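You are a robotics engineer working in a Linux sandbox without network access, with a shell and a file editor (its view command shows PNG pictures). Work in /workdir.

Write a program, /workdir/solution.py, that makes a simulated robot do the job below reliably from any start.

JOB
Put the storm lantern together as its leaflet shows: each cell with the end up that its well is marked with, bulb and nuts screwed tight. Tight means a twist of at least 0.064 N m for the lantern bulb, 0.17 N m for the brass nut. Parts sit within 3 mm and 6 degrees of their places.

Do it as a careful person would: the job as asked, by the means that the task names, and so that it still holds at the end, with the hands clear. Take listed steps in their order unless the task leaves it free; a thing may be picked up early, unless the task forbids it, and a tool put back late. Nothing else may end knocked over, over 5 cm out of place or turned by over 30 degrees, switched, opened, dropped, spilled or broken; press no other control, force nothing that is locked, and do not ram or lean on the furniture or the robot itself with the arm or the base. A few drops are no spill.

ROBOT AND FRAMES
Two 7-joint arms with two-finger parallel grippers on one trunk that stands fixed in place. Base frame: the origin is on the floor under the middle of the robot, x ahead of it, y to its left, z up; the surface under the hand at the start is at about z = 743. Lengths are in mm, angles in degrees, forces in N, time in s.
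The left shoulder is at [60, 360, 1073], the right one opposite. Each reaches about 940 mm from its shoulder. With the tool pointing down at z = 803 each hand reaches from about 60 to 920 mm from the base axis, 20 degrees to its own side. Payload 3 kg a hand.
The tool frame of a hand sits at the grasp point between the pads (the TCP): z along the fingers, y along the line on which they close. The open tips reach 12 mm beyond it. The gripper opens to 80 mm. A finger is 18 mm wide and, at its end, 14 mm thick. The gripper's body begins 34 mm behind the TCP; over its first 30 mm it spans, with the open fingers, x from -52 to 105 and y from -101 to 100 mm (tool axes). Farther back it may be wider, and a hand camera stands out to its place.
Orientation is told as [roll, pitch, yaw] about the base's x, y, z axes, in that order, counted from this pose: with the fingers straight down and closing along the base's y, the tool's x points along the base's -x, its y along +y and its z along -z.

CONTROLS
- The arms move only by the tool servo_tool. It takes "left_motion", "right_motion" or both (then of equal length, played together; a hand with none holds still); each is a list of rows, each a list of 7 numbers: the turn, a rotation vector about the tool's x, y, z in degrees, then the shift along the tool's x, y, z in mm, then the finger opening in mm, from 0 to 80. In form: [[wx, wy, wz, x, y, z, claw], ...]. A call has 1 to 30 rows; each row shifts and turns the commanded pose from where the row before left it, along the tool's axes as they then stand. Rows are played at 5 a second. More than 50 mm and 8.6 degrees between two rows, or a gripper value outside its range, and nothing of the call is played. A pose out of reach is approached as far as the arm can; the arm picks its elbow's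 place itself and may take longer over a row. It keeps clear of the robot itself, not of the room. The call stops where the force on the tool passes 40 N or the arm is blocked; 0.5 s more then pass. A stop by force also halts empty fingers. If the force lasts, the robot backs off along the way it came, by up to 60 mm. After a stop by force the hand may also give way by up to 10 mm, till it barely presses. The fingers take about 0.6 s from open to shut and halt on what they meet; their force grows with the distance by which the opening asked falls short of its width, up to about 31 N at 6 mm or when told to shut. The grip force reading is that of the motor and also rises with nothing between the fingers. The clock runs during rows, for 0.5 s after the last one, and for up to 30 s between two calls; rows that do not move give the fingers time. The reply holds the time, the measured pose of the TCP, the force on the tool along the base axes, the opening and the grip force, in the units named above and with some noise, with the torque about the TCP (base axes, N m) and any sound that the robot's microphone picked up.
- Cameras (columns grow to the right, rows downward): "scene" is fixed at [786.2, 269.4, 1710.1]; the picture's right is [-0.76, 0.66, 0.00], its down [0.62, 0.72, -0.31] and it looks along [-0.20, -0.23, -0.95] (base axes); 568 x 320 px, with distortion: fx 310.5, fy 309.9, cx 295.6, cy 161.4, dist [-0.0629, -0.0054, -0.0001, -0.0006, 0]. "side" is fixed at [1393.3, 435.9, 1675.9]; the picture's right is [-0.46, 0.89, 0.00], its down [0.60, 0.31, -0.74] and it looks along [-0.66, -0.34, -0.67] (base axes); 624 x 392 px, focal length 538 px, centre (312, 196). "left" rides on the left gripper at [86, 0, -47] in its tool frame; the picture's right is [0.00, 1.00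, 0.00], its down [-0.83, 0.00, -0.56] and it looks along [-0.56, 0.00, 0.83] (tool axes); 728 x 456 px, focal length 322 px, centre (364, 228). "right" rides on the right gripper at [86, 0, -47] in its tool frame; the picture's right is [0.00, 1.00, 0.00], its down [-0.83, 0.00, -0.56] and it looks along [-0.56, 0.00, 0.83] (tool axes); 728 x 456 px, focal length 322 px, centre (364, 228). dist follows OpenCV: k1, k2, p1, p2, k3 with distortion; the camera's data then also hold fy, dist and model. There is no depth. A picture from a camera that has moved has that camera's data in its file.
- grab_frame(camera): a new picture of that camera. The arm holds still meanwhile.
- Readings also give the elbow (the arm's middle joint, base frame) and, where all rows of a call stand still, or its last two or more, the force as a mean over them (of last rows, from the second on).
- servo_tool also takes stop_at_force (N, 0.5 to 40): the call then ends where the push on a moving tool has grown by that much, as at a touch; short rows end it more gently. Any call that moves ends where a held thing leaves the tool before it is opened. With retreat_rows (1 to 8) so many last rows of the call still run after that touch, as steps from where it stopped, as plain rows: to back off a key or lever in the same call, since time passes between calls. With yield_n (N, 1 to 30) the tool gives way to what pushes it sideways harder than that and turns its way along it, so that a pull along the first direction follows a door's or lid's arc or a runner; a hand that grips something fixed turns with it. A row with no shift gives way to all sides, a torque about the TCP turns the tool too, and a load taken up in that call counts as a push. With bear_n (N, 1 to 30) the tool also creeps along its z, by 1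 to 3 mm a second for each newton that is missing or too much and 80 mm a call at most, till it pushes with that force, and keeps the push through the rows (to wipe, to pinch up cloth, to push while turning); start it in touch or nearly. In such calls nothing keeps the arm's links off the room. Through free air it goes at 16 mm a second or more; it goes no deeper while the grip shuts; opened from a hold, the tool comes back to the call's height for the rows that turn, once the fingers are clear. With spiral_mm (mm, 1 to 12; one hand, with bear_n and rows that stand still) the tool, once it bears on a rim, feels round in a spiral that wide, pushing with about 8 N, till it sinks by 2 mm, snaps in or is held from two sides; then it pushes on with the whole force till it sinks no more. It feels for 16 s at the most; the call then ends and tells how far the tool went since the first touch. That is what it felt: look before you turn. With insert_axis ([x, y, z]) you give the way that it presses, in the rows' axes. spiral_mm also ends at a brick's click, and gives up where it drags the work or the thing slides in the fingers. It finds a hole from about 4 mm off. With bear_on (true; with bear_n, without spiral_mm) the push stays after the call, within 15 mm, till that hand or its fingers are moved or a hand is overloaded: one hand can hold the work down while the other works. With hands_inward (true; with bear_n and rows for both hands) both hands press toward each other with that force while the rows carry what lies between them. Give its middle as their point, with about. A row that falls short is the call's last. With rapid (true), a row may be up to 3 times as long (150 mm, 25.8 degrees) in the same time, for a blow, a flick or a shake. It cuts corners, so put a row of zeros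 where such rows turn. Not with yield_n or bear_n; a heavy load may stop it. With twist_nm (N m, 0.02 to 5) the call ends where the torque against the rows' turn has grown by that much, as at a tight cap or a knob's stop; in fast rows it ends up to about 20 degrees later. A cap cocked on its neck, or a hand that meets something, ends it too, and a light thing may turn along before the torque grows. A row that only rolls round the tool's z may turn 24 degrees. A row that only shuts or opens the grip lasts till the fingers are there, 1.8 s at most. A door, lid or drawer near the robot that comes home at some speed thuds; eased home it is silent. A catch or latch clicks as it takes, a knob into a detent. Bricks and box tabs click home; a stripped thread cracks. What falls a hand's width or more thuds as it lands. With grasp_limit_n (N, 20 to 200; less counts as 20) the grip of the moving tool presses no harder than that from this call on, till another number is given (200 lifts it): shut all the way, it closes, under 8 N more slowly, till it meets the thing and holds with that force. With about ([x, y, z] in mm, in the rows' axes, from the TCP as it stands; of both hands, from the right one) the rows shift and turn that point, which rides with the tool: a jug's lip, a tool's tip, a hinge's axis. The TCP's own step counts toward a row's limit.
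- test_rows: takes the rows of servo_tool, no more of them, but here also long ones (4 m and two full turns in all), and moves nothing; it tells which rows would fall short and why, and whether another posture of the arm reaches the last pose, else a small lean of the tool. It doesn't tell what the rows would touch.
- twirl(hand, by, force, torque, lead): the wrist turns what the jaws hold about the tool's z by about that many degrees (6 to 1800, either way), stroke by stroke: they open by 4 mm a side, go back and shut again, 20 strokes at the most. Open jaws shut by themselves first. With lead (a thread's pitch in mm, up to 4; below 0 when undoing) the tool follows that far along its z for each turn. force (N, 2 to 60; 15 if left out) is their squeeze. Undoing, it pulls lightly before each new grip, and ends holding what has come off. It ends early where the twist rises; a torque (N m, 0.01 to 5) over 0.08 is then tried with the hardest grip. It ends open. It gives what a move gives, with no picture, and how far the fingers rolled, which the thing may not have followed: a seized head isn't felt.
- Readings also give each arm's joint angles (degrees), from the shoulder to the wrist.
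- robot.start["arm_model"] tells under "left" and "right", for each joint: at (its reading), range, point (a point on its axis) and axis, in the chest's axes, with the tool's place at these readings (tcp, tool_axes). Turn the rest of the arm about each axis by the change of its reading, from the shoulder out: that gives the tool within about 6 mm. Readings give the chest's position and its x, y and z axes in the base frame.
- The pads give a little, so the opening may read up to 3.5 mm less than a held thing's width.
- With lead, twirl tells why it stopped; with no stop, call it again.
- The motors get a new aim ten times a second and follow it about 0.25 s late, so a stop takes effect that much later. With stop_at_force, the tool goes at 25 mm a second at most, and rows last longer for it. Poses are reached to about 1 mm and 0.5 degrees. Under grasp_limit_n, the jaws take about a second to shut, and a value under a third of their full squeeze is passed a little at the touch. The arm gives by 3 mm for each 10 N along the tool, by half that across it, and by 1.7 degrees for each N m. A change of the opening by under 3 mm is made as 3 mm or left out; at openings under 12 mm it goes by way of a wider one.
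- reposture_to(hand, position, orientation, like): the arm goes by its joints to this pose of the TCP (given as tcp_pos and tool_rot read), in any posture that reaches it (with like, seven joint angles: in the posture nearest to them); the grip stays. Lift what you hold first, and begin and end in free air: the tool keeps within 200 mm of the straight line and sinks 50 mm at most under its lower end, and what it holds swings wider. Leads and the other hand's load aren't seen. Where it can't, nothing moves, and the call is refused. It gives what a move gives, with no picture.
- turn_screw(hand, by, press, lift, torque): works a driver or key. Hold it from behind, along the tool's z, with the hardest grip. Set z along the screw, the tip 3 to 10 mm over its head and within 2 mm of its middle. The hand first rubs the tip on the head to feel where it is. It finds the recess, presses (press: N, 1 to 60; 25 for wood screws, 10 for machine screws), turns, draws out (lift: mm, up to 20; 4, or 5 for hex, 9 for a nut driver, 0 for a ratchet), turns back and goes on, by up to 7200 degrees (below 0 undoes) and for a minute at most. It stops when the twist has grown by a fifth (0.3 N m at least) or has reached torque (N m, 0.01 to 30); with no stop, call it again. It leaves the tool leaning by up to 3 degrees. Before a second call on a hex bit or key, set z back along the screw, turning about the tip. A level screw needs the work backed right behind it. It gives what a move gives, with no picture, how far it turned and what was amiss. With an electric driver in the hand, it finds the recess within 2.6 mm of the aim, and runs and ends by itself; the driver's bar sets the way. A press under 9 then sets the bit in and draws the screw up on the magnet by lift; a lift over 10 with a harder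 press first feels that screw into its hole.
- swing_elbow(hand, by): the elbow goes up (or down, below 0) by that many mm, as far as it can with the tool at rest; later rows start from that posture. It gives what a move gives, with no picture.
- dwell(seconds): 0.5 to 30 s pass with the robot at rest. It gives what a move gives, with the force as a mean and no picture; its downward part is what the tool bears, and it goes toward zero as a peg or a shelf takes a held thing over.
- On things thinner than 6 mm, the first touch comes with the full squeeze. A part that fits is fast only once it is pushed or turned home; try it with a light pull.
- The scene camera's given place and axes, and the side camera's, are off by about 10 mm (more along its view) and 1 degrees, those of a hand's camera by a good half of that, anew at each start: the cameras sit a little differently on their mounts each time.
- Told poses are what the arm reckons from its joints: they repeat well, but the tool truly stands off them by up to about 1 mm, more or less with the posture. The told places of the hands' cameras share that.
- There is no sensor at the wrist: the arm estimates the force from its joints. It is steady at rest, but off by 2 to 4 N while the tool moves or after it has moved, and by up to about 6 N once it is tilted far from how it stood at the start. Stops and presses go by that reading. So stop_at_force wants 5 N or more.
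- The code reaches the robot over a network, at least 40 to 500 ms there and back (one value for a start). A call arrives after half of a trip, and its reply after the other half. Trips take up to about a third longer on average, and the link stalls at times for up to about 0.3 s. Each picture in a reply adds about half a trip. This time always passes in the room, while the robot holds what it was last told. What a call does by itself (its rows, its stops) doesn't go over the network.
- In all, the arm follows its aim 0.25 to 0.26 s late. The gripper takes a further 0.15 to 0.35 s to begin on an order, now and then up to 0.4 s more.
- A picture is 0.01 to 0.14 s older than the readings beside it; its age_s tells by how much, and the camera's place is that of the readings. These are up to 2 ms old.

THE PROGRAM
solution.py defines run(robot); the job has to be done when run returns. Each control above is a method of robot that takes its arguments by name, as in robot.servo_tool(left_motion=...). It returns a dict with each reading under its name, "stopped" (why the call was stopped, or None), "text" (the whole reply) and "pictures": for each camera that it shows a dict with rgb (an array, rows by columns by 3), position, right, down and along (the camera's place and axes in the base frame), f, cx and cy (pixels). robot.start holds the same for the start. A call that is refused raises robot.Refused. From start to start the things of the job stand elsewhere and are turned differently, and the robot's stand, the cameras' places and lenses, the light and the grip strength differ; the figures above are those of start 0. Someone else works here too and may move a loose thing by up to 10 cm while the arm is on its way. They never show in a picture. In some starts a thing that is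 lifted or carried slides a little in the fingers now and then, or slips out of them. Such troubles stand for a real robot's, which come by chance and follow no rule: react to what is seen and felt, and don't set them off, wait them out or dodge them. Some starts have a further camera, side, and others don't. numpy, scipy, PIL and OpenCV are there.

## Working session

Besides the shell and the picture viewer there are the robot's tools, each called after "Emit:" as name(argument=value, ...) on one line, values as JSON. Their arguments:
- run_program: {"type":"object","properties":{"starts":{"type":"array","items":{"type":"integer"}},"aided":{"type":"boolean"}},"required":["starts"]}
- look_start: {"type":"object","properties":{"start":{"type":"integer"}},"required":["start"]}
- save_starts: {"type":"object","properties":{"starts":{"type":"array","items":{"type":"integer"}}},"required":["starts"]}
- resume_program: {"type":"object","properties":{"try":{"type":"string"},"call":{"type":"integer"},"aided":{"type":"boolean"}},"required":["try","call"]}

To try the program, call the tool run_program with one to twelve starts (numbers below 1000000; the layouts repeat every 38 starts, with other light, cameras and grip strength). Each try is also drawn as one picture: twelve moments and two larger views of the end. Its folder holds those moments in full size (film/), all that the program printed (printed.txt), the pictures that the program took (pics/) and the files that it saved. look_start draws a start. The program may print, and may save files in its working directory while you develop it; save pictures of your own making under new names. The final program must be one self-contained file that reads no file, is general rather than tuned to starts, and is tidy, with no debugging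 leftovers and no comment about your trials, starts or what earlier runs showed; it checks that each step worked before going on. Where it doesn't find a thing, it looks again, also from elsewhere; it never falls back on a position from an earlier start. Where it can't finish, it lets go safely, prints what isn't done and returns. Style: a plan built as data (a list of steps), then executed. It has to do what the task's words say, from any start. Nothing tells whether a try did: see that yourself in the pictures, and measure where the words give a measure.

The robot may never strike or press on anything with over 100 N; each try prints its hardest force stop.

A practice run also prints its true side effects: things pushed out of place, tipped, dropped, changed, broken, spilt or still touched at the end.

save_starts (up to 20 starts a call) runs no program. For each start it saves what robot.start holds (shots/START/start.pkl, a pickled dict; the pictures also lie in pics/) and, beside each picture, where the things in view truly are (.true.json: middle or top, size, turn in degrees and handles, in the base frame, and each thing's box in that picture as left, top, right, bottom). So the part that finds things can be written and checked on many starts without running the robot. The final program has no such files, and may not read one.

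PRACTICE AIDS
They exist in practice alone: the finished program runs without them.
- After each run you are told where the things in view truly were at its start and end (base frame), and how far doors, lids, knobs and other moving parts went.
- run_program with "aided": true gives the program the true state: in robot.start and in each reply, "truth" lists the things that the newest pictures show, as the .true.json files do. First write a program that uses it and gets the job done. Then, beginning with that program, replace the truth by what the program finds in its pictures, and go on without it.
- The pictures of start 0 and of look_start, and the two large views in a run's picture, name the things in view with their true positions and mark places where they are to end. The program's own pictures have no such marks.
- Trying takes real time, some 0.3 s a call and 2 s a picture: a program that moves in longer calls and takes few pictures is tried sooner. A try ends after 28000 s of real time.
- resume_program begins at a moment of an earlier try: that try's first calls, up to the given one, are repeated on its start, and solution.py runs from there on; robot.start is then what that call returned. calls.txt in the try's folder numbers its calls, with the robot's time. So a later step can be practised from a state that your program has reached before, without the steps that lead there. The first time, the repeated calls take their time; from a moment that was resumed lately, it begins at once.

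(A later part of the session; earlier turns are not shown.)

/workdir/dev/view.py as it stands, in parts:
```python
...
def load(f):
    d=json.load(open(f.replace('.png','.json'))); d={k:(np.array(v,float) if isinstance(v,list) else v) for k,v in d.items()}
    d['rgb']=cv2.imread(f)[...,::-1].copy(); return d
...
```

Emit:
run_program(starts=[26,28,30,32,33,35,36,37,38,61,65,69], aided=true)

```text
start 26: the program ran to its end; ended at 1664 s after 932 calls; force stops 0; side effects: none; picture: runs/038_start26/film.png
truly, at the start (base frame, mm): lantern base middle [565.0, 21.0, 829.0], turned 103.0 degrees; lantern cell middle [772.0, 161.0, 774.0], turned 160.0 degrees; lantern cell middle [674.0, 154.0, 774.0], turned -155.0 degrees; lantern cell middle [790.0, 35.0, 774.0], turned 24.0 degrees; lantern cell middle [726.0, 3.0, 774.0], turned 179.0 degrees; battery lid middle [738.0, -116.0, 765.0], turned 53.0 degrees; reflector cone middle [450.0, -69.0, 751.0], turned -170.0 degrees; lantern globe middle [308.0, 137.0, 781.0], turned 174.0 degrees; lantern hood middle [296.0, -23.0, 770.0], turned -55.0 degrees; lantern bulb middle [432.0, 78.0, 758.0], turned 163.0 degrees; brass nut middle [311.0, 204.0, 751.0], turned 162.0 degrees; brass nut middle [553.0, 159.0, 751.0], turned -127.0 degrees; storm lantern leaflet middle [481.0, -344.0, 873.0], turned -179.0 degrees; spinner crank middle [700.0, -514.0, 1028.0], turned to 0.0 degrees (shut 0.0, open 360.0); salad oil bottle middle [880.0, -520.0, 999.0], turned 80.0 degrees; spinner lid middle [700.0, -680.0, 1073.0], turned -90.0 degrees
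truly, at the end (base frame, mm): lantern base middle [566.0, 22.0, 829.0], turned 100.0 degrees; lantern cell middle [593.0, 3.0, 780.0], turned 175.0 degrees; lantern cell middle [539.0, 41.0, 780.0], turned 120.0 degrees; lantern cell middle [547.0, -4.0, 780.0], turned -23.0 degrees; lantern cell middle [585.0, 48.0, 780.0], turned -29.0 degrees; battery lid middle [566.0, 22.0, 813.0], turned -80.0 degrees; reflector cone middle [566.0, 23.0, 825.0], turned 41.0 degrees; lantern globe middle [566.0, 22.0, 855.0], turned 120.0 degrees; lantern hood middle [565.0, 22.0, 914.0], turned -80.0 degrees; lantern bulb middle [566.0, 22.0, 850.0], turned 155.0 degrees; brass nut middle [577.0, -39.0, 906.0], turned 165.0 degrees; brass nut middle [555.0, 83.0, 906.0], turned -104.0 degrees; spinner crank middle [700.0, -514.0, 1028.0], turned to 0.0 degrees (shut 0.0, open 360.0); storm lantern leaflet middle [481.0, -344.0, 873.0], turned -179.0 degrees
truly, parts that move: spinner crank turns from 0 (shut) to 360 (open) degrees: 0 at the start, 0 to 0 on the way, 0 at the end
Trouble as I put in a cell with its minus end up: no hand can bring the cell to its place.
Trouble as I put on the battery lid: the right arm stopped (right hand): the held thing left the tool; the commanded pose is now the measured one.
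The lantern is put together.
real 2188 cpu 96

start 28: the program ran to its end; ended at 1405 s after 849 calls; force stops 0; side effects: none; picture: runs/038_start28/film.png
truly, at the start (base frame, mm): lantern base middle [618.0, -114.0, 829.0], turned 15.0 degrees; lantern cell middle [824.0, 156.0, 774.0], turned -153.0 degrees; lantern cell middle [758.0, 153.0, 774.0], turned -63.0 degrees; lantern cell middle [854.0, -7.0, 774.0], turned 139.0 degrees; lantern cell middle [715.0, -4.0, 774.0], turned -148.0 degrees; battery lid middle [779.0, -122.0, 765.0], turned -89.0 degrees; reflector cone middle [523.0, 118.0, 751.0], turned -92.0 degrees; lantern globe middle [382.0, 15.0, 781.0], turned -104.0 degrees; lantern hood middle [411.0, -148.0, 770.0], turned 71.0 degrees; lantern bulb middle [615.0, 21.0, 758.0], turned -174.0 degrees; brass nut middle [582.0, 103.0, 751.0], turned 31.0 degrees; brass nut middle [551.0, -12.0, 751.0], turned -60.0 degrees; storm lantern leaflet middle [634.0, -413.0, 873.0], turned -179.0 degrees; spinner crank middle [750.0, -564.0, 1028.0], turned to 0.0 degrees (shut 0.0, open 360.0)
truly, at the end (base frame, mm): lantern base middle [617.0, -116.0, 829.0], turned 10.0 degrees; lantern cell middle [644.0, -135.0, 780.0], turned 103.0 degrees; lantern cell middle [598.0, -143.0, 780.0], turned -93.0 degrees; lantern cell middle [590.0, -97.0, 780.0], turned 146.0 degrees; lantern cell middle [635.0, -89.0, 780.0], turned 17.0 degrees; battery lid middle [617.0, -116.0, 813.0], turned 10.0 degrees; reflector cone middle [618.0, -116.0, 825.0], turned -65.0 degrees; lantern globe middle [618.0, -116.0, 855.0], turned -58.0 degrees; lantern hood middle [617.0, -116.0, 914.0], turned 10.0 degrees; lantern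 bulb middle [617.0, -116.0, 850.0], turned -100.0 degrees; brass nut middle [556.0, -127.0, 906.0], turned 40.0 degrees; brass nut middle [678.0, -105.0, 906.0], turned -3.0 degrees
truly, parts that move: spinner crank turns from 0 (shut) to 360 (open) degrees: 0 at the start, 0 to 0 on the way, 0 at the end
The lantern is put together.
real 1925 cpu 58

start 30: the program ran to its end; ended at 1325 s after 833 calls; force stops 0; side effects: none; picture: runs/038_start30/film.png
truly, at the start (base frame, mm): lantern base middle [535.0, -119.0, 829.0], turned 46.0 degrees; lantern cell middle [793.0, 200.0, 774.0], turned 172.0 degrees; lantern cell middle [596.0, 158.0, 774.0], turned -91.0 degrees; lantern cell middle [796.0, 90.0, 774.0], turned 54.0 degrees; lantern cell middle [708.0, 54.0, 774.0], turned -68.0 degrees; battery lid middle [712.0, -71.0, 765.0], turned -178.0 degrees; reflector cone middle [564.0, 40.0, 751.0], turned -92.0 degrees; lantern globe middle [351.0, 161.0, 781.0], turned 169.0 degrees; lantern hood middle [319.0, -49.0, 770.0], turned 122.0 degrees; lantern bulb middle [466.0, 91.0, 758.0], turned -74.0 degrees; brass nut middle [445.0, 9.0, 751.0], turned -27.0 degrees; brass nut middle [528.0, 184.0, 751.0], turned -40.0 degrees; storm lantern leaflet middle [492.0, -345.0, 873.0], turned -174.0 degrees; spinner crank middle [700.0, -514.0, 1028.0], turned to 0.0 degrees (shut 0.0, open 360.0); salad oil bottle middle [880.0, -520.0, 999.0], turned 80.0 degrees; lid middle [880.0, -520.0, 1093.0], turned 80.0 degrees
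truly, at the end (base frame, mm): lantern base middle [533.0, -121.0, 829.0], turned 45.0 degrees; lantern cell middle [501.0, -120.0, 780.0], turned -136.0 degrees; lantern cell middle [533.0, -88.0, 780.0], turned 120.0 degrees; lantern cell middle [566.0, -121.0, 780.0], turned 141.0 degrees; lantern cell middle [533.0, -154.0, 780.0], turned -35.0 degrees; battery lid middle [534.0, -121.0, 813.0], turned -135.0 degrees; reflector cone middle [535.0, -121.0, 825.0], turned -47.0 degrees; lantern globe middle [534.0, -121.0, 855.0], turned -137.0 degrees; lantern hood middle [534.0, -120.0, 914.0], turned 45.0 degrees; lantern bulb middle [534.0, -121.0, 850.0], turned -81.0 degrees; brass nut middle [577.0, -77.0, 906.0], turned 54.0 degrees; brass nut middle [490.0, -165.0, 906.0], turned 154.0 degrees; spinner crank middle [700.0, -514.0, 1028.0], turned to 0.0 degrees (shut 0.0, open 360.0); storm lantern leaflet middle [492.0, -345.0, 873.0], turned -174.0 degrees
truly, parts that move: spinner crank turns from 0 (shut) to 360 (open) degrees: 0 at the start, 0 to 0 on the way, 0 at the end
Trouble as I put on the globe: the right arm stopped in row 4 (right hand): the held thing left the tool; the commanded pose is now the measured one.
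The lantern is put together.
real 1880 cpu 59

start 32: the program ran to its end; ended at 230 s after 124 calls; force stops 0; side effects: none; picture: runs/038_start32/film.png
truly, at the start (base frame, mm): lantern base middle [624.0, -201.0, 829.0], turned -92.0 degrees; lantern cell middle [816.0, 28.0, 774.0], turned -177.0 degrees; lantern cell middle [581.0, -39.0, 774.0], turned -70.0 degrees; lantern cell middle [845.0, -121.0, 774.0], turned 177.0 degrees; lantern cell middle [741.0, 1.0, 774.0], turned 89.0 degrees; battery lid middle [774.0, -243.0, 765.0], turned 60.0 degrees; reflector cone middle [736.0, -82.0, 751.0], turned 130.0 degrees; lantern globe middle [365.0, 11.0, 781.0], turned 16.0 degrees; lantern hood middle [403.0, -199.0, 770.0], turned -47.0 degrees; lantern bulb middle [480.0, -42.0, 758.0], turned -62.0 degrees; brass nut middle [551.0, 64.0, 751.0], turned 59.0 degrees; brass nut middle [635.0, -6.0, 751.0], turned 168.0 degrees; storm lantern leaflet middle [523.0, -473.0, 873.0], turned 175.0 degrees
truly, at the end (base frame, mm): lantern base middle [624.0, -201.0, 829.0], turned -92.0 degrees; lantern cell middle [816.0, 28.0, 774.0], turned -177.0 degrees; lantern cell middle [602.0, -177.0, 780.0], turned 147.0 degrees; lantern cell middle [845.0, -121.0, 774.0], turned 177.0 degrees; lantern cell middle [646.0, -224.0, 780.0], turned 128.0 degrees; battery lid middle [774.0, -243.0, 765.0], turned 60.0 degrees; reflector cone middle [736.0, -82.0, 751.0], turned 130.0 degrees; lantern globe middle [365.0, 11.0, 781.0], turned 16.0 degrees; lantern hood middle [403.0, -199.0, 770.0], turned -47.0 degrees; lantern bulb middle [480.0, -42.0, 758.0], turned -62.0 degrees; brass nut middle [551.0, 64.0, 751.0], turned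 59.0 degrees; brass nut middle [635.0, -6.0, 751.0], turned 168.0 degrees; storm lantern leaflet middle [523.0, -473.0, 873.0], turned 175.0 degrees
truly, parts that move: spinner crank turns from 0 (shut) to 360 (open) degrees: 0 at the start, 0 to 0 on the way, 0 at the end
Trouble as I put in a cell with its minus end up: no clear way for the left arm.
Trouble as I put in a cell with its minus end up: no clear way for the left arm.
Trouble as I put in a cell with its minus end up: no clear way for the left arm.
Trouble as I put in a cell with its minus end up: no clear way for the left arm.
Trouble as I put in a cell with its minus end up: no clear way for the left arm.
Not done: put in a cell with its minus end up; press that cell home; put in a cell with its minus end up; press that cell home; put on the battery lid; put on the reflector cone; set the bulb in its socket; screw the bulb tight; put on the globe; put on the hood; set the first nut on its rod; run the first nut down; set the second nut on its rod; run the second nut down; screw the second nut tight; screw the first nut tight; go over the second nut again.
real 277 cpu 38

start 33: the program ran to its end; ended at 1398 s after 829 calls; force stops 0; side effects: none; picture: runs/038_start33/film.png
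truly, at the start (base frame, mm): lantern base middle [564.0, -78.0, 829.0], turned -18.0 degrees; lantern cell middle [811.0, 148.0, 774.0], turned -44.0 degrees; lantern cell middle [737.0, 111.0, 774.0], turned 63.0 degrees; lantern cell middle [821.0, 9.0, 774.0], turned 100.0 degrees; lantern cell middle [741.0, -9.0, 774.0], turned 180.0 degrees; battery lid middle [773.0, -117.0, 765.0], turned 173.0 degrees; reflector cone middle [594.0, 108.0, 751.0], turned 175.0 degrees; lantern globe middle [365.0, 81.0, 781.0], turned 131.0 degrees; lantern hood middle [367.0, -67.0, 770.0], turned 143.0 degrees; lantern bulb middle [598.0, 37.0, 758.0], turned -125.0 degrees; brass nut middle [521.0, 62.0, 751.0], turned -168.0 degrees; brass nut middle [469.0, 88.0, 751.0], turned -166.0 degrees; storm lantern leaflet middle [652.0, -396.0, 873.0], turned -175.0 degrees; spinner crank middle [750.0, -564.0, 1028.0], turned to 0.0 degrees (shut 0.0, open 360.0); salad oil bottle middle [930.0, -570.0, 999.0], turned 80.0 degrees; lid middle [930.0, -570.0, 1093.0], turned 80.0 degrees
truly, at the end (base frame, mm): lantern base middle [565.0, -78.0, 829.0], turned -28.0 degrees; lantern cell middle [574.0, -109.0, 780.0], turned -159.0 degrees; lantern cell middle [534.0, -88.0, 780.0], turned 25.0 degrees; lantern cell middle [556.0, -47.0, 780.0], turned 146.0 degrees; lantern cell middle [596.0, -69.0, 780.0], turned -34.0 degrees; battery lid middle [565.0, -78.0, 813.0], turned -28.0 degrees; reflector cone middle [565.0, -78.0, 825.0], turned 162.0 degrees; lantern globe middle [566.0, -79.0, 855.0], turned -27.0 degrees; lantern hood middle [565.0, -78.0, 914.0], turned 152.0 degrees; lantern bulb middle [565.0, -78.0, 850.0], turned 25.0 degrees; brass nut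 middle [620.0, -107.0, 906.0], turned -72.0 degrees; brass nut middle [510.0, -49.0, 906.0], turned -134.0 degrees
truly, parts that move: spinner crank turns from 0 (shut) to 360 (open) degrees: 0 at the start, 0 to 0 on the way, 0 at the end
The lantern is put together.
real 1902 cpu 59

start 35: the program ran to its end; ended at 1487 s after 893 calls; force stops 0; side effects: none; picture: runs/038_start35/film.png
truly, at the start (base frame, mm): lantern base middle [622.0, 24.0, 829.0], turned -127.0 degrees; lantern cell middle [760.0, 164.0, 774.0], turned -86.0 degrees; lantern cell middle [690.0, 183.0, 774.0], turned 75.0 degrees; lantern cell middle [807.0, -113.0, 774.0], turned 82.0 degrees; lantern cell middle [736.0, 73.0, 774.0], turned 1.0 degrees; battery lid middle [792.0, -23.0, 765.0], turned 180.0 degrees; reflector cone middle [402.0, 104.0, 751.0], turned 123.0 degrees; lantern globe middle [547.0, 175.0, 781.0], turned -85.0 degrees; lantern hood middle [424.0, -42.0, 770.0], turned -49.0 degrees; lantern bulb middle [463.0, 193.0, 758.0], turned -45.0 degrees; brass nut middle [364.0, 213.0, 751.0], turned 116.0 degrees; brass nut middle [502.0, 100.0, 751.0], turned 138.0 degrees; storm lantern leaflet middle [587.0, -324.0, 873.0], turned -172.0 degrees; spinner crank middle [750.0, -514.0, 1028.0], turned to 0.0 degrees (shut 0.0, open 360.0)
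truly, at the end (base frame, mm): lantern base middle [621.0, 27.0, 829.0], turned -133.0 degrees; lantern cell middle [623.0, -6.0, 780.0], turned -61.0 degrees; lantern cell middle [620.0, 59.0, 780.0], turned -84.0 degrees; lantern cell middle [654.0, 28.0, 780.0], turned 150.0 degrees; lantern cell middle [588.0, 26.0, 780.0], turned -99.0 degrees; battery lid middle [622.0, 27.0, 813.0], turned -133.0 degrees; reflector cone middle [623.0, 27.0, 825.0], turned 90.0 degrees; lantern globe middle [623.0, 27.0, 855.0], turned -14.0 degrees; lantern hood middle [622.0, 27.0, 914.0], turned -133.0 degrees; lantern bulb middle [622.0, 27.0, 850.0], turned -80.0 degrees; brass nut middle [579.0, -18.0, 906.0], turned 28.0 degrees; brass nut middle [664.0, 72.0, 906.0], turned 11.0 degrees; spinner crank middle [750.0, -514.0, 1028.0], turned to 0.0 degrees (shut 0.0, open 360.0)
truly, parts that move: spinner crank turns from 0 (shut) to 360 (open) degrees: 0 at the start, 0 to 0 on the way, 0 at the end
Trouble as I put in a cell with its minus end up: the right arm stopped in row 28 (right hand): the arm was blocked (forearm on something outside); the commanded pose is now the measured one.
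The lantern is put together.
real 2065 cpu 71

start 36: the program ran to its end; ended at 1353 s after 861 calls; force stops 0; side effects: none; picture: runs/038_start36/film.png
truly, at the start (base frame, mm): lantern base middle [616.0, -91.0, 829.0], turned -54.0 degrees; lantern cell middle [825.0, 119.0, 774.0], turned -33.0 degrees; lantern cell middle [544.0, 158.0, 774.0], turned -85.0 degrees; lantern cell middle [843.0, 16.0, 774.0], turned 64.0 degrees; lantern cell middle [695.0, 114.0, 774.0], turned 93.0 degrees; battery lid middle [793.0, -77.0, 765.0], turned -178.0 degrees; reflector cone middle [639.0, 51.0, 751.0], turned -143.0 degrees; lantern globe middle [431.0, -146.0, 781.0], turned 175.0 degrees; lantern hood middle [382.0, -50.0, 770.0], turned 180.0 degrees; lantern bulb middle [489.0, 49.0, 758.0], turned 150.0 degrees; brass nut middle [564.0, 39.0, 751.0], turned 76.0 degrees; brass nut middle [409.0, 41.0, 751.0], turned -161.0 degrees; storm lantern leaflet middle [577.0, -341.0, 873.0], turned -176.0 degrees; spinner crank middle [750.0, -564.0, 1028.0], turned to 0.0 degrees (shut 0.0, open 360.0); large tier middle [957.0, 97.0, 756.0], turned 180.0 degrees
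truly, at the end (base frame, mm): lantern base middle [618.0, -92.0, 829.0], turned -56.0 degrees; lantern cell middle [611.0, -124.0, 780.0], turned 132.0 degrees; lantern cell middle [586.0, -86.0, 780.0], turned -55.0 degrees; lantern cell middle [625.0, -60.0, 780.0], turned -120.0 degrees; lantern cell middle [650.0, -99.0, 780.0], turned -145.0 degrees; battery lid middle [618.0, -92.0, 813.0], turned 124.0 degrees; reflector cone middle [618.0, -91.0, 825.0], turned -18.0 degrees; lantern globe middle [618.0, -92.0, 855.0], turned 114.0 degrees; lantern hood middle [618.0, -92.0, 914.0], turned 124.0 degrees; lantern bulb middle [618.0, -92.0, 850.0], turned -3.0 degrees; brass nut middle [653.0, -144.0, 906.0], turned 65.0 degrees; brass nut middle [584.0, -41.0, 906.0], turned -101.0 degrees
truly, parts that move: spinner crank turns from 0 (shut) to 360 (open) degrees: 0 at the start, 0 to 0 on the way, 0 at the end
The lantern is put together.
real 2015 cpu 60

start 37: the program ran to its end; ended at 1364 s after 835 calls; force stops 0; side effects: none; picture: runs/038_start37/film.png
truly, at the start (base frame, mm): lantern base middle [556.0, -105.0, 829.0], turned 123.0 degrees; lantern cell middle [784.0, 183.0, 774.0], turned -65.0 degrees; lantern cell middle [423.0, 47.0, 774.0], turned -79.0 degrees; lantern cell middle [867.0, 26.0, 774.0], turned -61.0 degrees; lantern cell middle [598.0, 68.0, 774.0], turned 14.0 degrees; battery lid middle [761.0, -104.0, 765.0], turned -120.0 degrees; reflector cone middle [669.0, 40.0, 751.0], turned 12.0 degrees; lantern globe middle [325.0, 124.0, 781.0], turned 19.0 degrees; lantern hood middle [296.0, -41.0, 770.0], turned -78.0 degrees; lantern bulb middle [518.0, 73.0, 758.0], turned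 -141.0 degrees; brass nut middle [500.0, 180.0, 751.0], turned 169.0 degrees; brass nut middle [707.0, 116.0, 751.0], turned -13.0 degrees; storm lantern leaflet middle [505.0, -311.0, 873.0], turned -180.0 degrees; spinner crank middle [700.0, -514.0, 1028.0], turned to 0.0 degrees (shut 0.0, open 360.0)
truly, at the end (base frame, mm): lantern base middle [555.0, -105.0, 829.0], turned 122.0 degrees; lantern cell middle [563.0, -74.0, 780.0], turned -2.0 degrees; lantern cell middle [524.0, -97.0, 780.0], turned -145.0 degrees; lantern cell middle [547.0, -136.0, 780.0], turned 144.0 degrees; lantern cell middle [586.0, -112.0, 780.0], turned 125.0 degrees; battery lid middle [555.0, -106.0, 813.0], turned -58.0 degrees; reflector cone middle [555.0, -105.0, 825.0], turned -106.0 degrees; lantern globe middle [555.0, -105.0, 855.0], turned 15.0 degrees; lantern hood middle [555.0, -105.0, 914.0], turned -59.0 degrees; lantern bulb middle [555.0, -106.0, 850.0], turned -5.0 degrees; brass nut middle [523.0, -52.0, 906.0], turned 77.0 degrees; brass nut middle [588.0, -158.0, 906.0], turned -49.0 degrees; spinner crank middle [700.0, -514.0, 1028.0], turned to 0.0 degrees (shut 0.0, open 360.0); storm lantern leaflet middle [505.0, -311.0, 873.0], turned -180.0 degrees
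truly, parts that move: spinner crank turns from 0 (shut) to 360 (open) degrees: 0 at the start, 0 to 0 on the way, 0 at the end
The lantern is put together.
real 2011 cpu 51

start 38: the program ran to its end; ended at 1671 s after 882 calls; force stops 0; side effects: none; picture: runs/038_start38/film.png
truly, at the start (base frame, mm): lantern base middle [562.0, -34.0, 829.0], turned -73.0 degrees; lantern cell middle [792.0, 155.0, 774.0], turned 101.0 degrees; lantern cell middle [731.0, 157.0, 774.0], turned 51.0 degrees; lantern cell middle [765.0, 93.0, 774.0], turned -156.0 degrees; lantern cell middle [745.0, -35.0, 774.0], turned 150.0 degrees; battery lid middle [733.0, -149.0, 765.0], turned -17.0 degrees; reflector cone middle [631.0, 104.0, 751.0], turned -74.0 degrees; lantern globe middle [339.0, 145.0, 781.0], turned 129.0 degrees; lantern hood middle [355.0, -87.0, 770.0], turned 63.0 degrees; lantern bulb middle [442.0, 67.0, 758.0], turned 10.0 degrees; brass nut middle [423.0, 129.0, 751.0], turned 75.0 degrees; brass nut middle [352.0, 65.0, 751.0], turned -94.0 degrees; storm lantern leaflet middle [525.0, -369.0, 873.0], turned 170.0 degrees; spinner crank middle [700.0, -564.0, 1028.0], turned to 0.0 degrees (shut 0.0, open 360.0); largest tier middle [915.0, -123.0, 756.0], turned 180.0 degrees
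truly, at the end (base frame, mm): lantern base middle [565.0, -38.0, 829.0], turned -77.0 degrees; lantern cell middle [547.0, -65.0, 780.0], turned -2.0 degrees; lantern cell middle [537.0, -21.0, 780.0], turned 8.0 degrees; lantern cell middle [583.0, -11.0, 780.0], turned 54.0 degrees; lantern cell middle [592.0, -55.0, 780.0], turned -153.0 degrees; battery lid middle [565.0, -37.0, 813.0], turned 103.0 degrees; reflector cone middle [565.0, -37.0, 825.0], turned 29.0 degrees; lantern globe middle [566.0, -37.0, 855.0], turned -73.0 degrees; lantern hood middle [565.0, -37.0, 914.0], turned 103.0 degrees; lantern bulb middle [565.0, -37.0, 850.0], turned 17.0 degrees; brass nut middle [551.0, 22.0, 906.0], turned -172.0 degrees; brass nut middle [578.0, -99.0, 906.0], turned -67.0 degrees; spinner crank middle [700.0, -564.0, 1028.0], turned to 0.0 degrees (shut 0.0, open 360.0); storm lantern leaflet middle [525.0, -369.0, 873.0], turned 170.0 degrees
truly, parts that move: spinner crank turns from 0 (shut) to 360 (open) degrees: 0 at the start, 0 to 0 on the way, 0 at the end
The lantern is put together.
real 2421 cpu 61

start 61: the program ran to its end; ended at 437 s after 239 calls; force stops 0; side effects: none; picture: runs/038_start61/film.png
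truly, at the start (base frame, mm): lantern base middle [655.0, -59.0, 829.0], turned 80.0 degrees; lantern cell middle [778.0, 77.0, 774.0], turned -176.0 degrees; lantern cell middle [520.0, 123.0, 774.0], turned 166.0 degrees; lantern cell middle [895.0, 143.0, 774.0], turned -41.0 degrees; lantern cell middle [695.0, 67.0, 774.0], turned -107.0 degrees; battery lid middle [831.0, -23.0, 765.0], turned -167.0 degrees; reflector cone middle [740.0, 142.0, 751.0], turned -115.0 degrees; lantern globe middle [535.0, -100.0, 781.0], turned -28.0 degrees; lantern hood middle [495.0, 20.0, 770.0], turned 5.0 degrees; lantern bulb middle [569.0, 192.0, 758.0], turned 67.0 degrees; brass nut middle [442.0, 162.0, 751.0], turned 145.0 degrees; brass nut middle [390.0, 95.0, 751.0], turned -99.0 degrees; storm lantern leaflet middle [747.0, -304.0, 873.0], turned -174.0 degrees
truly, at the end (base frame, mm): lantern base middle [655.0, -59.0, 829.0], turned 80.0 degrees; lantern cell middle [682.0, -40.0, 780.0], turned -9.0 degrees; lantern cell middle [637.0, -32.0, 780.0], turned 121.0 degrees; lantern cell middle [628.0, -77.0, 780.0], turned 97.0 degrees; lantern cell middle [673.0, -86.0, 780.0], turned -92.0 degrees; battery lid middle [831.0, -23.0, 765.0], turned -167.0 degrees; reflector cone middle [740.0, 142.0, 751.0], turned -115.0 degrees; lantern globe middle [535.0, -100.0, 781.0], turned -28.0 degrees; lantern hood middle [495.0, 20.0, 770.0], turned 5.0 degrees; lantern bulb middle [569.0, 192.0, 758.0], turned 67.0 degrees; brass nut middle [442.0, 162.0, 751.0], turned 145.0 degrees; brass nut middle [390.0, 95.0, 751.0], turned -99.0 degrees
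Trouble as I put on the battery lid: no hand can get at the battery lid.
Trouble as I put on the battery lid: no hand can get at the battery lid.
Trouble as I put on the battery lid: no hand can get at the battery lid.
Trouble as I put on the battery lid: no hand can get at the battery lid.
Trouble as I put on the battery lid: no hand can get at the battery lid.
Not done: put on the battery lid; put on the reflector cone; set the bulb in its socket; screw the bulb tight; put on the globe; put on the hood; set the first nut on its rod; run the first nut down; set the second nut on its rod; run the second nut down; screw the second nut tight; screw the first nut tight; go over the second nut again.
real 483 cpu 50

start 65: the program ran to its end; ended at 1669 s after 866 calls; force stops 0; side effects: none; picture: runs/038_start65/film.png
truly, at the start (base frame, mm): lantern base middle [502.0, -105.0, 829.0], turned 20.0 degrees; lantern cell middle [817.0, 195.0, 774.0], turned -139.0 degrees; lantern cell middle [782.0, 103.0, 774.0], turned 138.0 degrees; lantern cell middle [859.0, 26.0, 774.0], turned 68.0 degrees; lantern cell middle [680.0, 92.0, 774.0], turned -157.0 degrees; battery lid middle [734.0, -24.0, 765.0], turned 89.0 degrees; reflector cone middle [313.0, 61.0, 751.0], turned 179.0 degrees; lantern globe middle [269.0, 203.0, 781.0], turned 36.0 degrees; lantern hood middle [316.0, -86.0, 770.0], turned 136.0 degrees; lantern bulb middle [414.0, 147.0, 758.0], turned -156.0 degrees; brass nut middle [417.0, 222.0, 748.0], turned 23.0 degrees; brass nut middle [494.0, 59.0, 751.0], turned 40.0 degrees; spinner crank middle [700.0, -514.0, 1028.0], turned to 0.0 degrees (shut 0.0, open 360.0); storm lantern leaflet middle [504.0,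 -350.0, 873.0], turned -174.0 degrees; salad oil bottle middle [880.0, -520.0, 999.0], turned 80.0 degrees; spinner lid middle [700.0, -680.0, 1073.0], turned -90.0 degrees
truly, at the end (base frame, mm): lantern base middle [501.0, -106.0, 829.0], turned 17.0 degrees; lantern cell middle [529.0, -121.0, 780.0], turned -78.0 degrees; lantern cell middle [486.0, -134.0, 780.0], turned 143.0 degrees; lantern cell middle [473.0, -90.0, 780.0], turned -31.0 degrees; lantern cell middle [516.0, -77.0, 780.0], turned 35.0 degrees; battery lid middle [501.0, -106.0, 813.0], turned 18.0 degrees; reflector cone middle [500.0, -105.0, 825.0], turned 90.0 degrees; lantern globe middle [500.0, -105.0, 855.0], turned -1.0 degrees; lantern hood middle [501.0, -106.0, 914.0], turned -163.0 degrees; lantern bulb middle [501.0, -106.0, 850.0], turned -114.0 degrees; brass nut middle [442.0, -124.0, 906.0], turned -20.0 degrees; brass nut middle [560.0, -87.0, 906.0], turned 37.0 degrees; spinner crank middle [700.0, -514.0, 1028.0], turned to 0.0 degrees (shut 0.0, open 360.0); storm lantern leaflet middle [504.0, -350.0, 873.0], turned -174.0 degrees
truly, parts that move: spinner crank turns from 0 (shut) to 360 (open) degrees: 0 at the start, 0 to 0 on the way, 0 at the end
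Trouble as I put in a cell with its plus end up: the left arm stopped in row 4 (left hand): the held thing left the tool; the commanded pose is now the measured one.
Trouble as I put in a cell with its plus end up: the left arm stopped in row 4 (left hand): the held thing left the tool; the commanded pose is now the measured one.
The lantern is put together.
real 2300 cpu 64

start 69: the program ran to its end; ended at 1607 s after 795 calls; force stops 0; side effects: none; picture: runs/038_start69/film.png
truly, at the start (base frame, mm): lantern base middle [588.0, -117.0, 829.0], turned 17.0 degrees; lantern cell middle [744.0, 159.0, 774.0], turned 116.0 degrees; lantern cell middle [569.0, 171.0, 773.0], turned -9.0 degrees; lantern cell middle [780.0, -162.0, 774.0], turned -57.0 degrees; lantern cell middle [701.0, 89.0, 774.0], turned 9.0 degrees; battery lid middle [777.0, -21.0, 765.0], turned -159.0 degrees; reflector cone middle [648.0, 155.0, 751.0], turned -176.0 degrees; lantern globe middle [323.0, 15.0, 781.0], turned 48.0 degrees; lantern hood middle [402.0, -113.0, 770.0], turned 12.0 degrees; lantern bulb middle [498.0, 87.0, 758.0], turned 22.0 degrees; brass nut middle [412.0, 25.0, 751.0], turned 65.0 degrees; brass nut middle [594.0, 35.0, 751.0], turned -138.0 degrees; storm lantern leaflet middle [666.0, -408.0, 873.0], turned -177.0 degrees; spinner crank middle [750.0, -564.0, 1028.0], turned to 0.0 degrees (shut 0.0, open 360.0); large tier middle [957.0, 97.0, 756.0], turned 180.0 degrees
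truly, at the end (base frame, mm): lantern base middle [587.0, -118.0, 829.0], turned 17.0 degrees; lantern cell middle [558.0, -103.0, 780.0], turned -104.0 degrees; lantern cell middle [615.0, -133.0, 780.0], turned 61.0 degrees; lantern cell middle [603.0, -89.0, 780.0], turned -170.0 degrees; lantern cell middle [572.0, -147.0, 780.0], turned 14.0 degrees; battery lid middle [588.0, -118.0, 813.0], turned -162.0 degrees; reflector cone middle [588.0, -118.0, 825.0], turned 112.0 degrees; lantern globe middle [588.0, -118.0, 855.0], turned -128.0 degrees; lantern hood middle [588.0, -118.0, 914.0], turned -163.0 degrees; lantern bulb middle [588.0, -118.0, 850.0], turned -104.0 degrees; brass nut middle [646.0, -99.0, 906.0], turned 66.0 degrees; brass nut middle [528.0, -136.0, 906.0], turned -123.0 degrees
truly, parts that move: spinner crank turns from 0 (shut) to 360 (open) degrees: 0 at the start, 0 to 0 on the way, 0 at the end
The lantern is put together.
real 2135 cpu 60
```

```bash
cd /workdir/runs; tail -22 038_start32/log.txt | cut -c1-260; echo ======; grep -n -B8 -A6 "forearm" 038_start35/log.txt | cut -c1-240 | head -40; echo =====; grep -n -E "survey|route" 038_start61/log.txt | cut -c1-700
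```

```text
181 #31 lantern [ 0.06 -0.44 -0.08] [624.1 -201.4 743.2|t0.1 y87.9] 0.79 4
184 #32 regard cell [-0.13  0.04  0.14] [ 0.24  0.37 -0.01] 0.72
184 #32 lantern [0.   0.25 0.26] [623.9 -201.4 743.5|t0.2 y88.0] 0.74 4
188 #32 down 34 None 33.51 [ 0.1 -0.3 -2.2]
190 #32 down 10 None 10.51 [-0.1 -1.2 -1.2]
192 #32 down 6 None 6.01 [-0.2 -1.2 -1. ]
193 #32 STEP press that cell home k3 call 105
200 #32 press -0.05 [-5.7 -1.9 17.3]
204 #33 lantern [-0.06  0.17 -0.12] [623.7 -201.4 743.4|t0.1 y87.9] 0.77 4
204 #33 inspect cell 0.81 1.05 1.0
204 #33 STEP put in a cell with its minus end up k4 call 113
204 #33 route cell left [816.1 28.6 742.7|t0.4 y0.0] 27.23 32.4 True False
210 #33 went right [-6, -44, -1, 134, 0, 90, -7] [369.2 -400.1 1230.0|t179.8 y180.0] 0.81
210 #33 TROUBLE no clear way for the left arm @ crossing:984 < travel:993 < go:1011 < go_over:1014 < pick:1513 < fetch:1601 < enter:1703 < put_in:1801 < attempt:1977
212 #33 route cell left [816.1 28.6 742.7|t0.4 y0.0] 27.23 32.4 True False
214 #33 TROUBLE no clear way for the left arm @ crossing:984 < travel:993 < go:1011 < go_over:1014 < pick:1513 < fetch:1601 < enter:1703 < put_in:1801 < attempt:1977
217 #33 route cell left [816.1 28.6 742.7|t0.4 y0.0] 27.23 32.4 True False
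219 #33 TROUBLE no clear way for the left arm @ crossing:984 < travel:993 < go:1011 < go_over:1014 < pick:1513 < fetch:1601 < enter:1703 < put_in:1801 < attempt:1977
221 #33 route cell left [816.1 28.6 742.7|t0.4 y0.0] 27.23 32.4 True False
223 #33 TROUBLE no clear way for the left arm @ crossing:984 < travel:993 < go:1011 < go_over:1014 < pick:1513 < fetch:1601 < enter:1703 < put_in:1801 < attempt:1977
225 #33 route cell left [816.1 28.6 742.7|t0.4 y0.0] 27.23 32.4 True False
228 #33 TROUBLE no clear way for the left arm @ crossing:984 < travel:993 < go:1011 < go_over:1014 < pick:1513 < fetch:1601 < enter:1703 < put_in:1801 < attempt:1977
======
63-190 #32 press 0.56 [-4.6  1.7 19. ]
64-194 #33 lantern [-0.21 -0.13  0.01] [621.7 24.3 743.1|t0.1 y53.2] 0.9 4
65-194 #33 inspect cell 0.89 -0.05 0.94
66-194 #33 STEP put in a cell with its minus end up k4 call 113
67-194 #33 route cell right [807.5 -112.3 742.7|t0.6 y0.0] 29.13 32.4 True False
68-204 #33 went left [-7, -44, 0, 134, 0, 90, -7] [369.4 399.8 1230.3|t179.9 y-179.8] 0.7
69-209 #33 went right [30, 41, 1, 82, -51, 57, -76] [758.2 -64.9 952.3|t138.3 y-45.0] 1.03
70-209 #34 pick look cell [807.6 -112.4 742.7|t0.6 y-0.0] 0.84
71:215 #34 TROUBLE the right arm stopped in row 28 (right hand): the arm was blocked (forearm on something outside); the commanded pose is now the measured one @ move:845 < creep:855 < creep:1508 < pick:1523 < fetch:1601 < enter:1703 < put_
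72-221 #34 route cell right [807.6 -112.4 742.7|t0.6 y-0.0] 32.33 32.4 True False
73-232 #34 went right [27, 42, 0, 78, -35, 55, 91] [770.4 -76.7 952.6|t150.5 y134.7] 0.42
74-232 #35 pick look cell [807.7 -112.7 743.4|t0.3 y-0.0] 0.89
75-238 #36 pick look cell [807.8 -113.0 743.3|t0.1 y-0.0] 0.81
76-244 #36 closed cell 32.9 43.2 [ 0.5 -0.8  1.2]
77-245 #37 regard cell [-1.18  0.14  0.58] [ 0.39  2.31 -0.54] 0.68
=====
24:67 #19 survey [654.9 -59.2 743.3|t0.1 y79.8] [(' lid', 0.7, 3), ('hood', 0.84, 3), ('lobe', 0.6, 3), ('cell', 0.9, 3), ('cell', 0.9, 3), ('cell', 0.89, 3), ('cell', 0.8, 3), ('bulb', 0.82, 3), ('cone', 0.85, 3), (' nut', 0.85, 3), (' nut', 0.82, 3), ('tand', 0.88, 3)]
25:67 #19 survey [1, -1, 1, -1] [(' lid', '[831.2 -24.7 742.4|t0.3 y12.7]'), ('hood', '[495.4 19.5 743.4|t0.0 y4.8]'), ('lobe', '[534.6 -101.1 741.9|t0.2 y0.0]'), ('cell', '[520.5 121.8 743.7|t0.2 y-0.0]'), ('cell', '[895.7 142.1 743.1|t0.1 y0.0]'), ('cell', '[777.8 77.1 743.0|t0.5 y0.0]'), ('cell', '[694.9 66.8 742.7|t0.5 y-0.0]'), ('bulb', '[558.4 167.1 757.7|t90.4 y-108.0]'), ('cone', '[740.2 141.5 743.0|t0.0 y-0.0]'), (' nut', '[389.7 93.4 743.2|t3.4 y0.0]'), (' nut', '[441.6 161.2 742.9|t1.0 y-0.0]'), ('tand', '[465.1 154.4 742.9|t0.0 y0.0]')]
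27:67 #19 route cell left [520.5 121.8 743.7|t0.2 y-0.0] 11.14 32.4 False False
47:135 #26 route cell left [694.9 66.8 742.7|t0.5 y-0.0] 13.12 32.4 False False
67:191 #33 route cell left [777.8 77.1 743.0|t0.5 y0.0] 26.86 32.4 True False
97:296 #44 route cell left [895.7 142.1 743.1|t0.1 y0.0] 28.0 32.4 True False
```

```bash
cd /workdir/runs; for r in 038_start26 038_start28 038_start30 038_start33 038_start35; do echo $r; awk '/STEP screw the bulb/,0' $r/log.txt | grep -E "STEP|stroke|run on" | sed -E "s/^[0-9]+ #[0-9]+ //; s/STEP (.*) k[0-9]+ call.*/\n  \1:/; s/run on ([-0-9.]+).*/on\1/; s/stroke ([0-9]+) ([-0-9]+\*?) lvl 0(\.[0-9]+) slack ([-0-9.]+) end [-0-9.]+ turns ([0-9.]+) \[.*\] \[.*\] [0-9.]+ (.*)/\2@\3 t\5 \6|/; s/\('(base|bulb| nut)', ([-0-9]+)\.0, [0-9.]+, [0-9]+\),? ?/\2 /g" | grep -v -E "^1[02][0-9]@.(46|25)" | tr '\n' ' ' | sed -E 's/   ([a-z])/\n  \1/g' | grep -v -E "put on|^ *$"; echo; done
```

```text
038_start26
  screw the bulb tight: 28@.25 t2.39 | 104@.19 t2.68 [103 -124 ]| 82*@.19 t2.91 [103 158 ]| 3*@.19 t2.92 [103 158 ]| 4*@.19 t2.93 [103 158 ]| 4*@.16 t2.94 [103 158 ]| 
  set the first nut on its rod: on6.27 
  run the first nut down: 40@.46 t5.45 | 109@.40 t5.75 [102 156 -29 ]| 71@.40 t5.95 [102 156 -99 ]| 
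  set the second nut on its rod: on5.32 
  run the second nut down: 38@.46 t5.45 | 110@.40 t5.75 [101 155 -91 -100 ]| 70@.40 t5.95 [100 155 -160 -100 ]| 
  screw the second nut tight: 109@.40 t6.25 [100 155 169 -100 ]| 110@.40 t6.56 [100 155 167 -100 ]| 14*@.40 t6.60 [100 155 167 -100 ]| 15*@.19 t6.64 [100 155 167 -101 ]| 
  screw the first nut tight: 13*@.40 t5.99 [100 155 167 -103 ]| 11*@.40 t6.02 [100 155 167 -102 ]| 18*@.19 t6.07 [100 155 167 -104 ]| 
  go over the second nut again: 110@.40 t6.94 [100 155 166 -104 ]| 109@.40 t7.25 [100 155 165 -104 ]| 15@.40 t7.29 [100 155 165 -104 ]| 1*@.19 t7.29 [100 155 165 -104 ]| 

038_start28
  screw the bulb tight: 28@.25 t2.39 | 13*@.19 t2.43 [15 76 ]| 64*@.19 t2.61 [15 11 ]| 1*@.19 t2.61 [15 10 ]| 104@.19 t2.90 [15 -94 ]| 3*@.19 t2.91 [14 -94 ]| 3*@.19 t2.92 [14 -95 ]| 4*@.16 t2.93 [13 -97 ]| 
  set the first nut on its rod: on5.69 
  run the first nut down: 40@.46 t5.45 | 109@.40 t5.75 [13 -97 103 ]| 71@.40 t5.95 [13 -97 32 ]| 
  set the second nut on its rod: on5.71 
  run the second nut down: 40@.46 t5.45 | 110@.40 t5.75 [12 -98 155 31 ]| 70@.40 t5.95 [12 -98 82 31 ]| 
  screw the second nut tight: 31*@.40 t6.04 [11 -99 60 30 ]| 6*@.40 t6.05 [11 -99 55 30 ]| 52*@.40 t6.20 [10 -100 40 29 ]| 2*@.40 t6.21 [10 -100 40 29 ]| 0*@.40 t6.21 [10 -100 40 29 ]| 0*@.19 t6.21 [10 -100 40 29 ]| 
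  screw the first nut tight: 15*@.40 t5.99 [10 -100 40 16 ]| 16*@.40 t6.04 [10 -100 40 14 ]| 24*@.40 t6.10 [10 -100 40 8 ]| 96*@.40 t6.37 [10 -100 40 -1 ]| 82@.40 t6.60 [10 -100 39 -3 ]| 3*@.19 t6.61 [10 -100 39 -3 ]| 
  go over the second nut again: 0*@.40 t6.21 [10 -100 39 -3 ]| 0*@.40 t6.21 [10 -100 39 -3 ]| 0*@.19 t6.21 [10 -100 40 -3 ]| 

038_start30
  screw the bulb tight: 28@.25 t2.39 | 15*@.19 t2.44 [46 89 ]| 58*@.19 t2.60 [46 31 ]| 93*@.19 t2.85 [46 -61 ]| 17*@.19 t2.90 [46 -78 ]| 2*@.19 t2.91 [46 -80 ]| 2*@.19 t2.91 [46 -78 ]| 4*@.16 t2.92 [46 -79 ]| 
  set the first nut on its rod: on5.62 
  run the first nut down: 42@.46 t5.45 | 110@.40 t5.75 [46 -79 136 ]| 70@.40 t5.95 [46 -79 65 ]| 
  set the second nut on its rod: on5.54 
  run the second nut down: 41@.46 t5.45 | 110@.40 t5.76 [46 -80 65 -105 ]| 70@.40 t5.95 [45 -80 64 -176 ]| 
  screw the second nut tight: 58*@.40 t6.11 [45 -80 64 156 ]| 64*@.40 t6.29 [45 -80 64 155 ]| 3*@.40 t6.29 [45 -80 64 155 ]| 0*@.40 t6.30 [45 -80 64 155 ]| 0*@.19 t6.30 [45 -80 64 154 ]| 
  screw the first nut tight: 41*@.40 t6.06 [45 -81 56 154 ]| 44*@.40 t6.18 [45 -81 56 154 ]| 14*@.40 t6.22 [45 -81 55 154 ]| 43*@.40 t6.34 [45 -81 55 154 ]| 12*@.40 t6.37 [45 -81 55 154 ]| 15*@.40 t6.41 [45 -81 55 154 ]| 11*@.19 t6.45 [45 -81 55 154 ]| 
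  go over the second nut again: 2*@.40 t6.30 [45 -81 54 154 ]| 1*@.40 t6.30 [45 -81 54 154 ]| 2*@.19 t6.31 [45 -81 54 154 ]| 

038_start33
  screw the bulb tight: 29@.25 t2.39 | 104@.19 t2.68 [-18 114 ]| 80*@.19 t2.90 [-21 34 ]| 2*@.19 t2.91 [-23 32 ]| 4*@.19 t2.92 [-25 29 ]| 2*@.16 t2.93 [-26 27 ]| 
  set the first nut on its rod: on5.69 
  run the first nut down: 41@.46 t5.45 | 109@.40 t5.75 [-27 26 -33 ]| 71@.40 t5.95 [-27 26 -106 ]| 
  set the second nut on its rod: on5.51 
  run the second nut down: 40@.46 t5.45 | 110@.40 t5.76 [-27 25 37 -106 ]| 70@.40 t5.95 [-28 25 -32 -106 ]| 
  screw the second nut tight: 38*@.40 t6.06 [-28 25 -70 -106 ]| 4*@.40 t6.07 [-28 25 -71 -106 ]| 4*@.40 t6.08 [-28 25 -72 -106 ]| 3*@.19 t6.08 [-28 25 -72 -106 ]| 
  screw the first nut tight: 30*@.40 t6.03 [-28 25 -72 -126 ]| 109@.40 t6.34 [-28 25 -72 -133 ]| 7*@.40 t6.36 [-28 25 -72 -134 ]| 9*@.40 t6.38 [-28 25 -72 -134 ]| 6*@.19 t6.40 [-28 25 -72 -134 ]| 
  go over the second nut again: 6*@.40 t6.10 [-28 25 -72 -134 ]| 7*@.40 t6.12 [-28 25 -72 -134 ]| 4*@.19 t6.13 [-28 25 -72 -134 ]| 

038_start35
  screw the bulb tight: 29@.25 t2.39 | 104@.19 t2.68 [-127 5 ]| 80*@.19 t2.90 [-129 -73 ]| 4*@.19 t2.92 [-129 -75 ]| 3*@.19 t2.92 [-129 -74 ]| 4*@.16 t2.93 [-129 -74 ]| 
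  set the first nut on its rod: on5.56 
  run the first nut down: 40@.46 t5.45 | 109@.40 t5.75 [-130 -76 109 ]| 71@.40 t5.95 [-129 -76 38 ]| 
  set the second nut on its rod: on5.77 
  run the second nut down: 39@.46 t5.45 | 109@.40 t5.75 [-131 -77 142 36 ]| 70@.40 t5.95 [-131 -77 72 36 ]| 
  screw the second nut tight: 30*@.40 t6.03 [-131 -77 39 36 ]| 1*@.40 t6.04 [-131 -77 38 36 ]| 7*@.40 t6.05 [-131 -77 34 36 ]| 6*@.19 t6.07 [-131 -77 34 36 ]| 
  screw the first nut tight: 23*@.40 t6.01 [-131 -78 34 19 ]| 2*@.40 t6.02 [-131 -78 34 19 ]| 24*@.40 t6.09 [-131 -78 34 16 ]| 28*@.40 t6.17 [-131 -78 34 15 ]| 27*@.40 t6.24 [-131 -78 34 15 ]| 28*@.40 t6.32 [-131 -78 34 14 ]| 59*@.40 t6.48 [-131 -78 34 14 ]| 30*@.40 t6.57 [-131 -78 34 13 ]| 12@.40 t6.60 [-131 -78 34 13 ]| 0*@.19 t6.60 [-131 -78 34 13 ]| 
  go over the second nut again: 110@.40 t6.38 [-131 -78 32 13 ]| 10*@.40 t6.40 [-131 -78 32 13 ]| 40*@.40 t6.51 [-131 -78 31 13 ]| 75@.40 t6.72 [-131 -78 30 13 ]| 13*@.19 t6.76 [-133 -80 28 11 ]| 
```

```bash
cd /workdir/runs; sed -n 116,122p 038_start35/calls.txt; ls 038_start35 | head -40 | tr '\n' ' '; python3 - <<'EOF'
import json,glob
for s in (35,23,32):
    for f in sorted(glob.glob(f'/workdir/shots/{s}/pics/*.true.json')):
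        for t in json.load(open(f)) if isinstance(json.load(open(f)),list) else json.load(open(f)).get('things',[]):
            if 'leaflet' in t['name']: print(s,f[-22:],t); break
EOF
cat /workdir/dev/ds.py
```

```text
116 204.2 s reposture_to
117 207.1 s reposture_to
118 209.1 s reposture_to
119 209.2 s grab_frame
120 215.4 s servo_tool
121 217.0 s dwell
122 219.2 s servo_tool
calls.txt film film.png k00.pkl k01.pkl k02.pkl k03.pkl k04.pkl k05.pkl k06.pkl k07.pkl k08.pkl k09.pkl k10.pkl k11.pkl k12.pkl k13.pkl k14.pkl k15.pkl k16.pkl k17.pkl k18.pkl k19.pkl k20.pkl log.txt pics printed.txt solution.py views.pkl 35 ics/000_left.true.json {'name': 'storm lantern leaflet', 'centre': [587.0, -324.0, 873.0], 'size': [420.0, 193.0, 265.0], 'yaw': -172.0, 'tilt': 0, 'foot_top_z': [740.0, 1005.0], 'box': [0, 230, 28, 274]}
35 cs/000_right.true.json {'name': 'storm lantern leaflet', 'centre': [587.0, -324.0, 873.0], 'size': [420.0, 193.0, 265.0], 'yaw': -172.0, 'tilt': 0, 'foot_top_z': [740.0, 1005.0], 'box': [0, 0, 363, 456]}
35 cs/000_scene.true.json {'name': 'storm lantern leaflet', 'centre': [587.0, -324.0, 873.0], 'size': [420.0, 193.0, 265.0], 'yaw': -172.0, 'tilt': 0, 'foot_top_z': [740.0, 1005.0], 'box': [356, 30, 473, 223]}
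35 ics/000_side.true.json {'name': 'storm lantern leaflet', 'centre': [587.0, -324.0, 873.0], 'size': [420.0, 193.0, 265.0], 'yaw': -172.0, 'tilt': 0, 'foot_top_z': [740.0, 1005.0], 'box': [0, 69, 207, 300]}
23 ics/000_left.true.json {'name': 'storm lantern leaflet', 'centre': [747.0, -304.0, 873.0], 'size': [420.0, 193.0, 265.0], 'yaw': -174.0, 'tilt': 0, 'foot_top_z': [740.0, 1005.0], 'box': [0, 190, 139, 456]}
23 cs/000_right.true.json {'name': 'storm lantern leaflet', 'centre': [747.0, -304.0, 873.0], 'size': [420.0, 193.0, 265.0], 'yaw': -174.0, 'tilt': 0, 'foot_top_z': [740.0, 1005.0], 'box': [0, 79, 329, 456]}
23 cs/000_scene.true.json {'name': 'storm lantern leaflet', 'centre': [747.0, -304.0, 873.0], 'size': [420.0, 193.0, 265.0], 'yaw': -174.0, 'tilt': 0, 'foot_top_z': [740.0, 1005.0], 'box': [226, -19, 382, 72]}
23 ics/000_side.true.json {'name': 'storm lantern leaflet', 'centre': [747.0, -304.0, 873.0], 'size': [420.0, 193.0, 265.0], 'yaw': -174.0, 'tilt': 0, 'foot_top_z': [740.0, 1005.0], 'box': [0, 51, 205, 310]}
32 ics/000_left.true.json {'name': 'storm lantern leaflet', 'centre': [523.0, -473.0, 873.0], 'size': [420.0, 193.0, 265.0], 'yaw': 175.0, 'tilt': 0, 'foot_top_z': [740.0, 1005.0]}
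32 cs/000_right.true.json {'name': 'storm lantern leaflet', 'centre': [523.0, -473.0, 873.0], 'size': [420.0, 193.0, 265.0], 'yaw': 175.0, 'tilt': 0, 'foot_top_z': [740.0, 1005.0], 'box': [0, 0, 343, 456]}
32 cs/000_scene.true.json {'name': 'storm lantern leaflet', 'centre': [523.0, -473.0, 873.0], 'size': [420.0, 193.0, 265.0], 'yaw': 175.0, 'tilt': 0, 'foot_top_z': [740.0, 1005.0], 'box': [280, -14, 430, 100]}
32 ics/000_side.true.json {'name': 'storm lantern leaflet', 'centre': [523.0, -473.0, 873.0], 'size': [420.0, 193.0, 265.0], 'yaw': 175.0, 'tilt': 0, 'foot_top_z': [740.0, 1005.0], 'box': [157, 20, 332, 202]}
import pickle,glob,json,numpy as np
def starts(): return sorted(glob.glob('/workdir/runs/00[78]_start*/views.pkl'),key=lambda f:int(f.split('start')[1].split('/')[0]))
def truth(s):
    T={}
    for f in glob.glob(f'/workdir/shots/{s%38}/pics/*.true.json'):
        for t in json.load(open(f))['things']: T[(t['name'],tuple(t['centre']))]=t
    return list(T.values())
```

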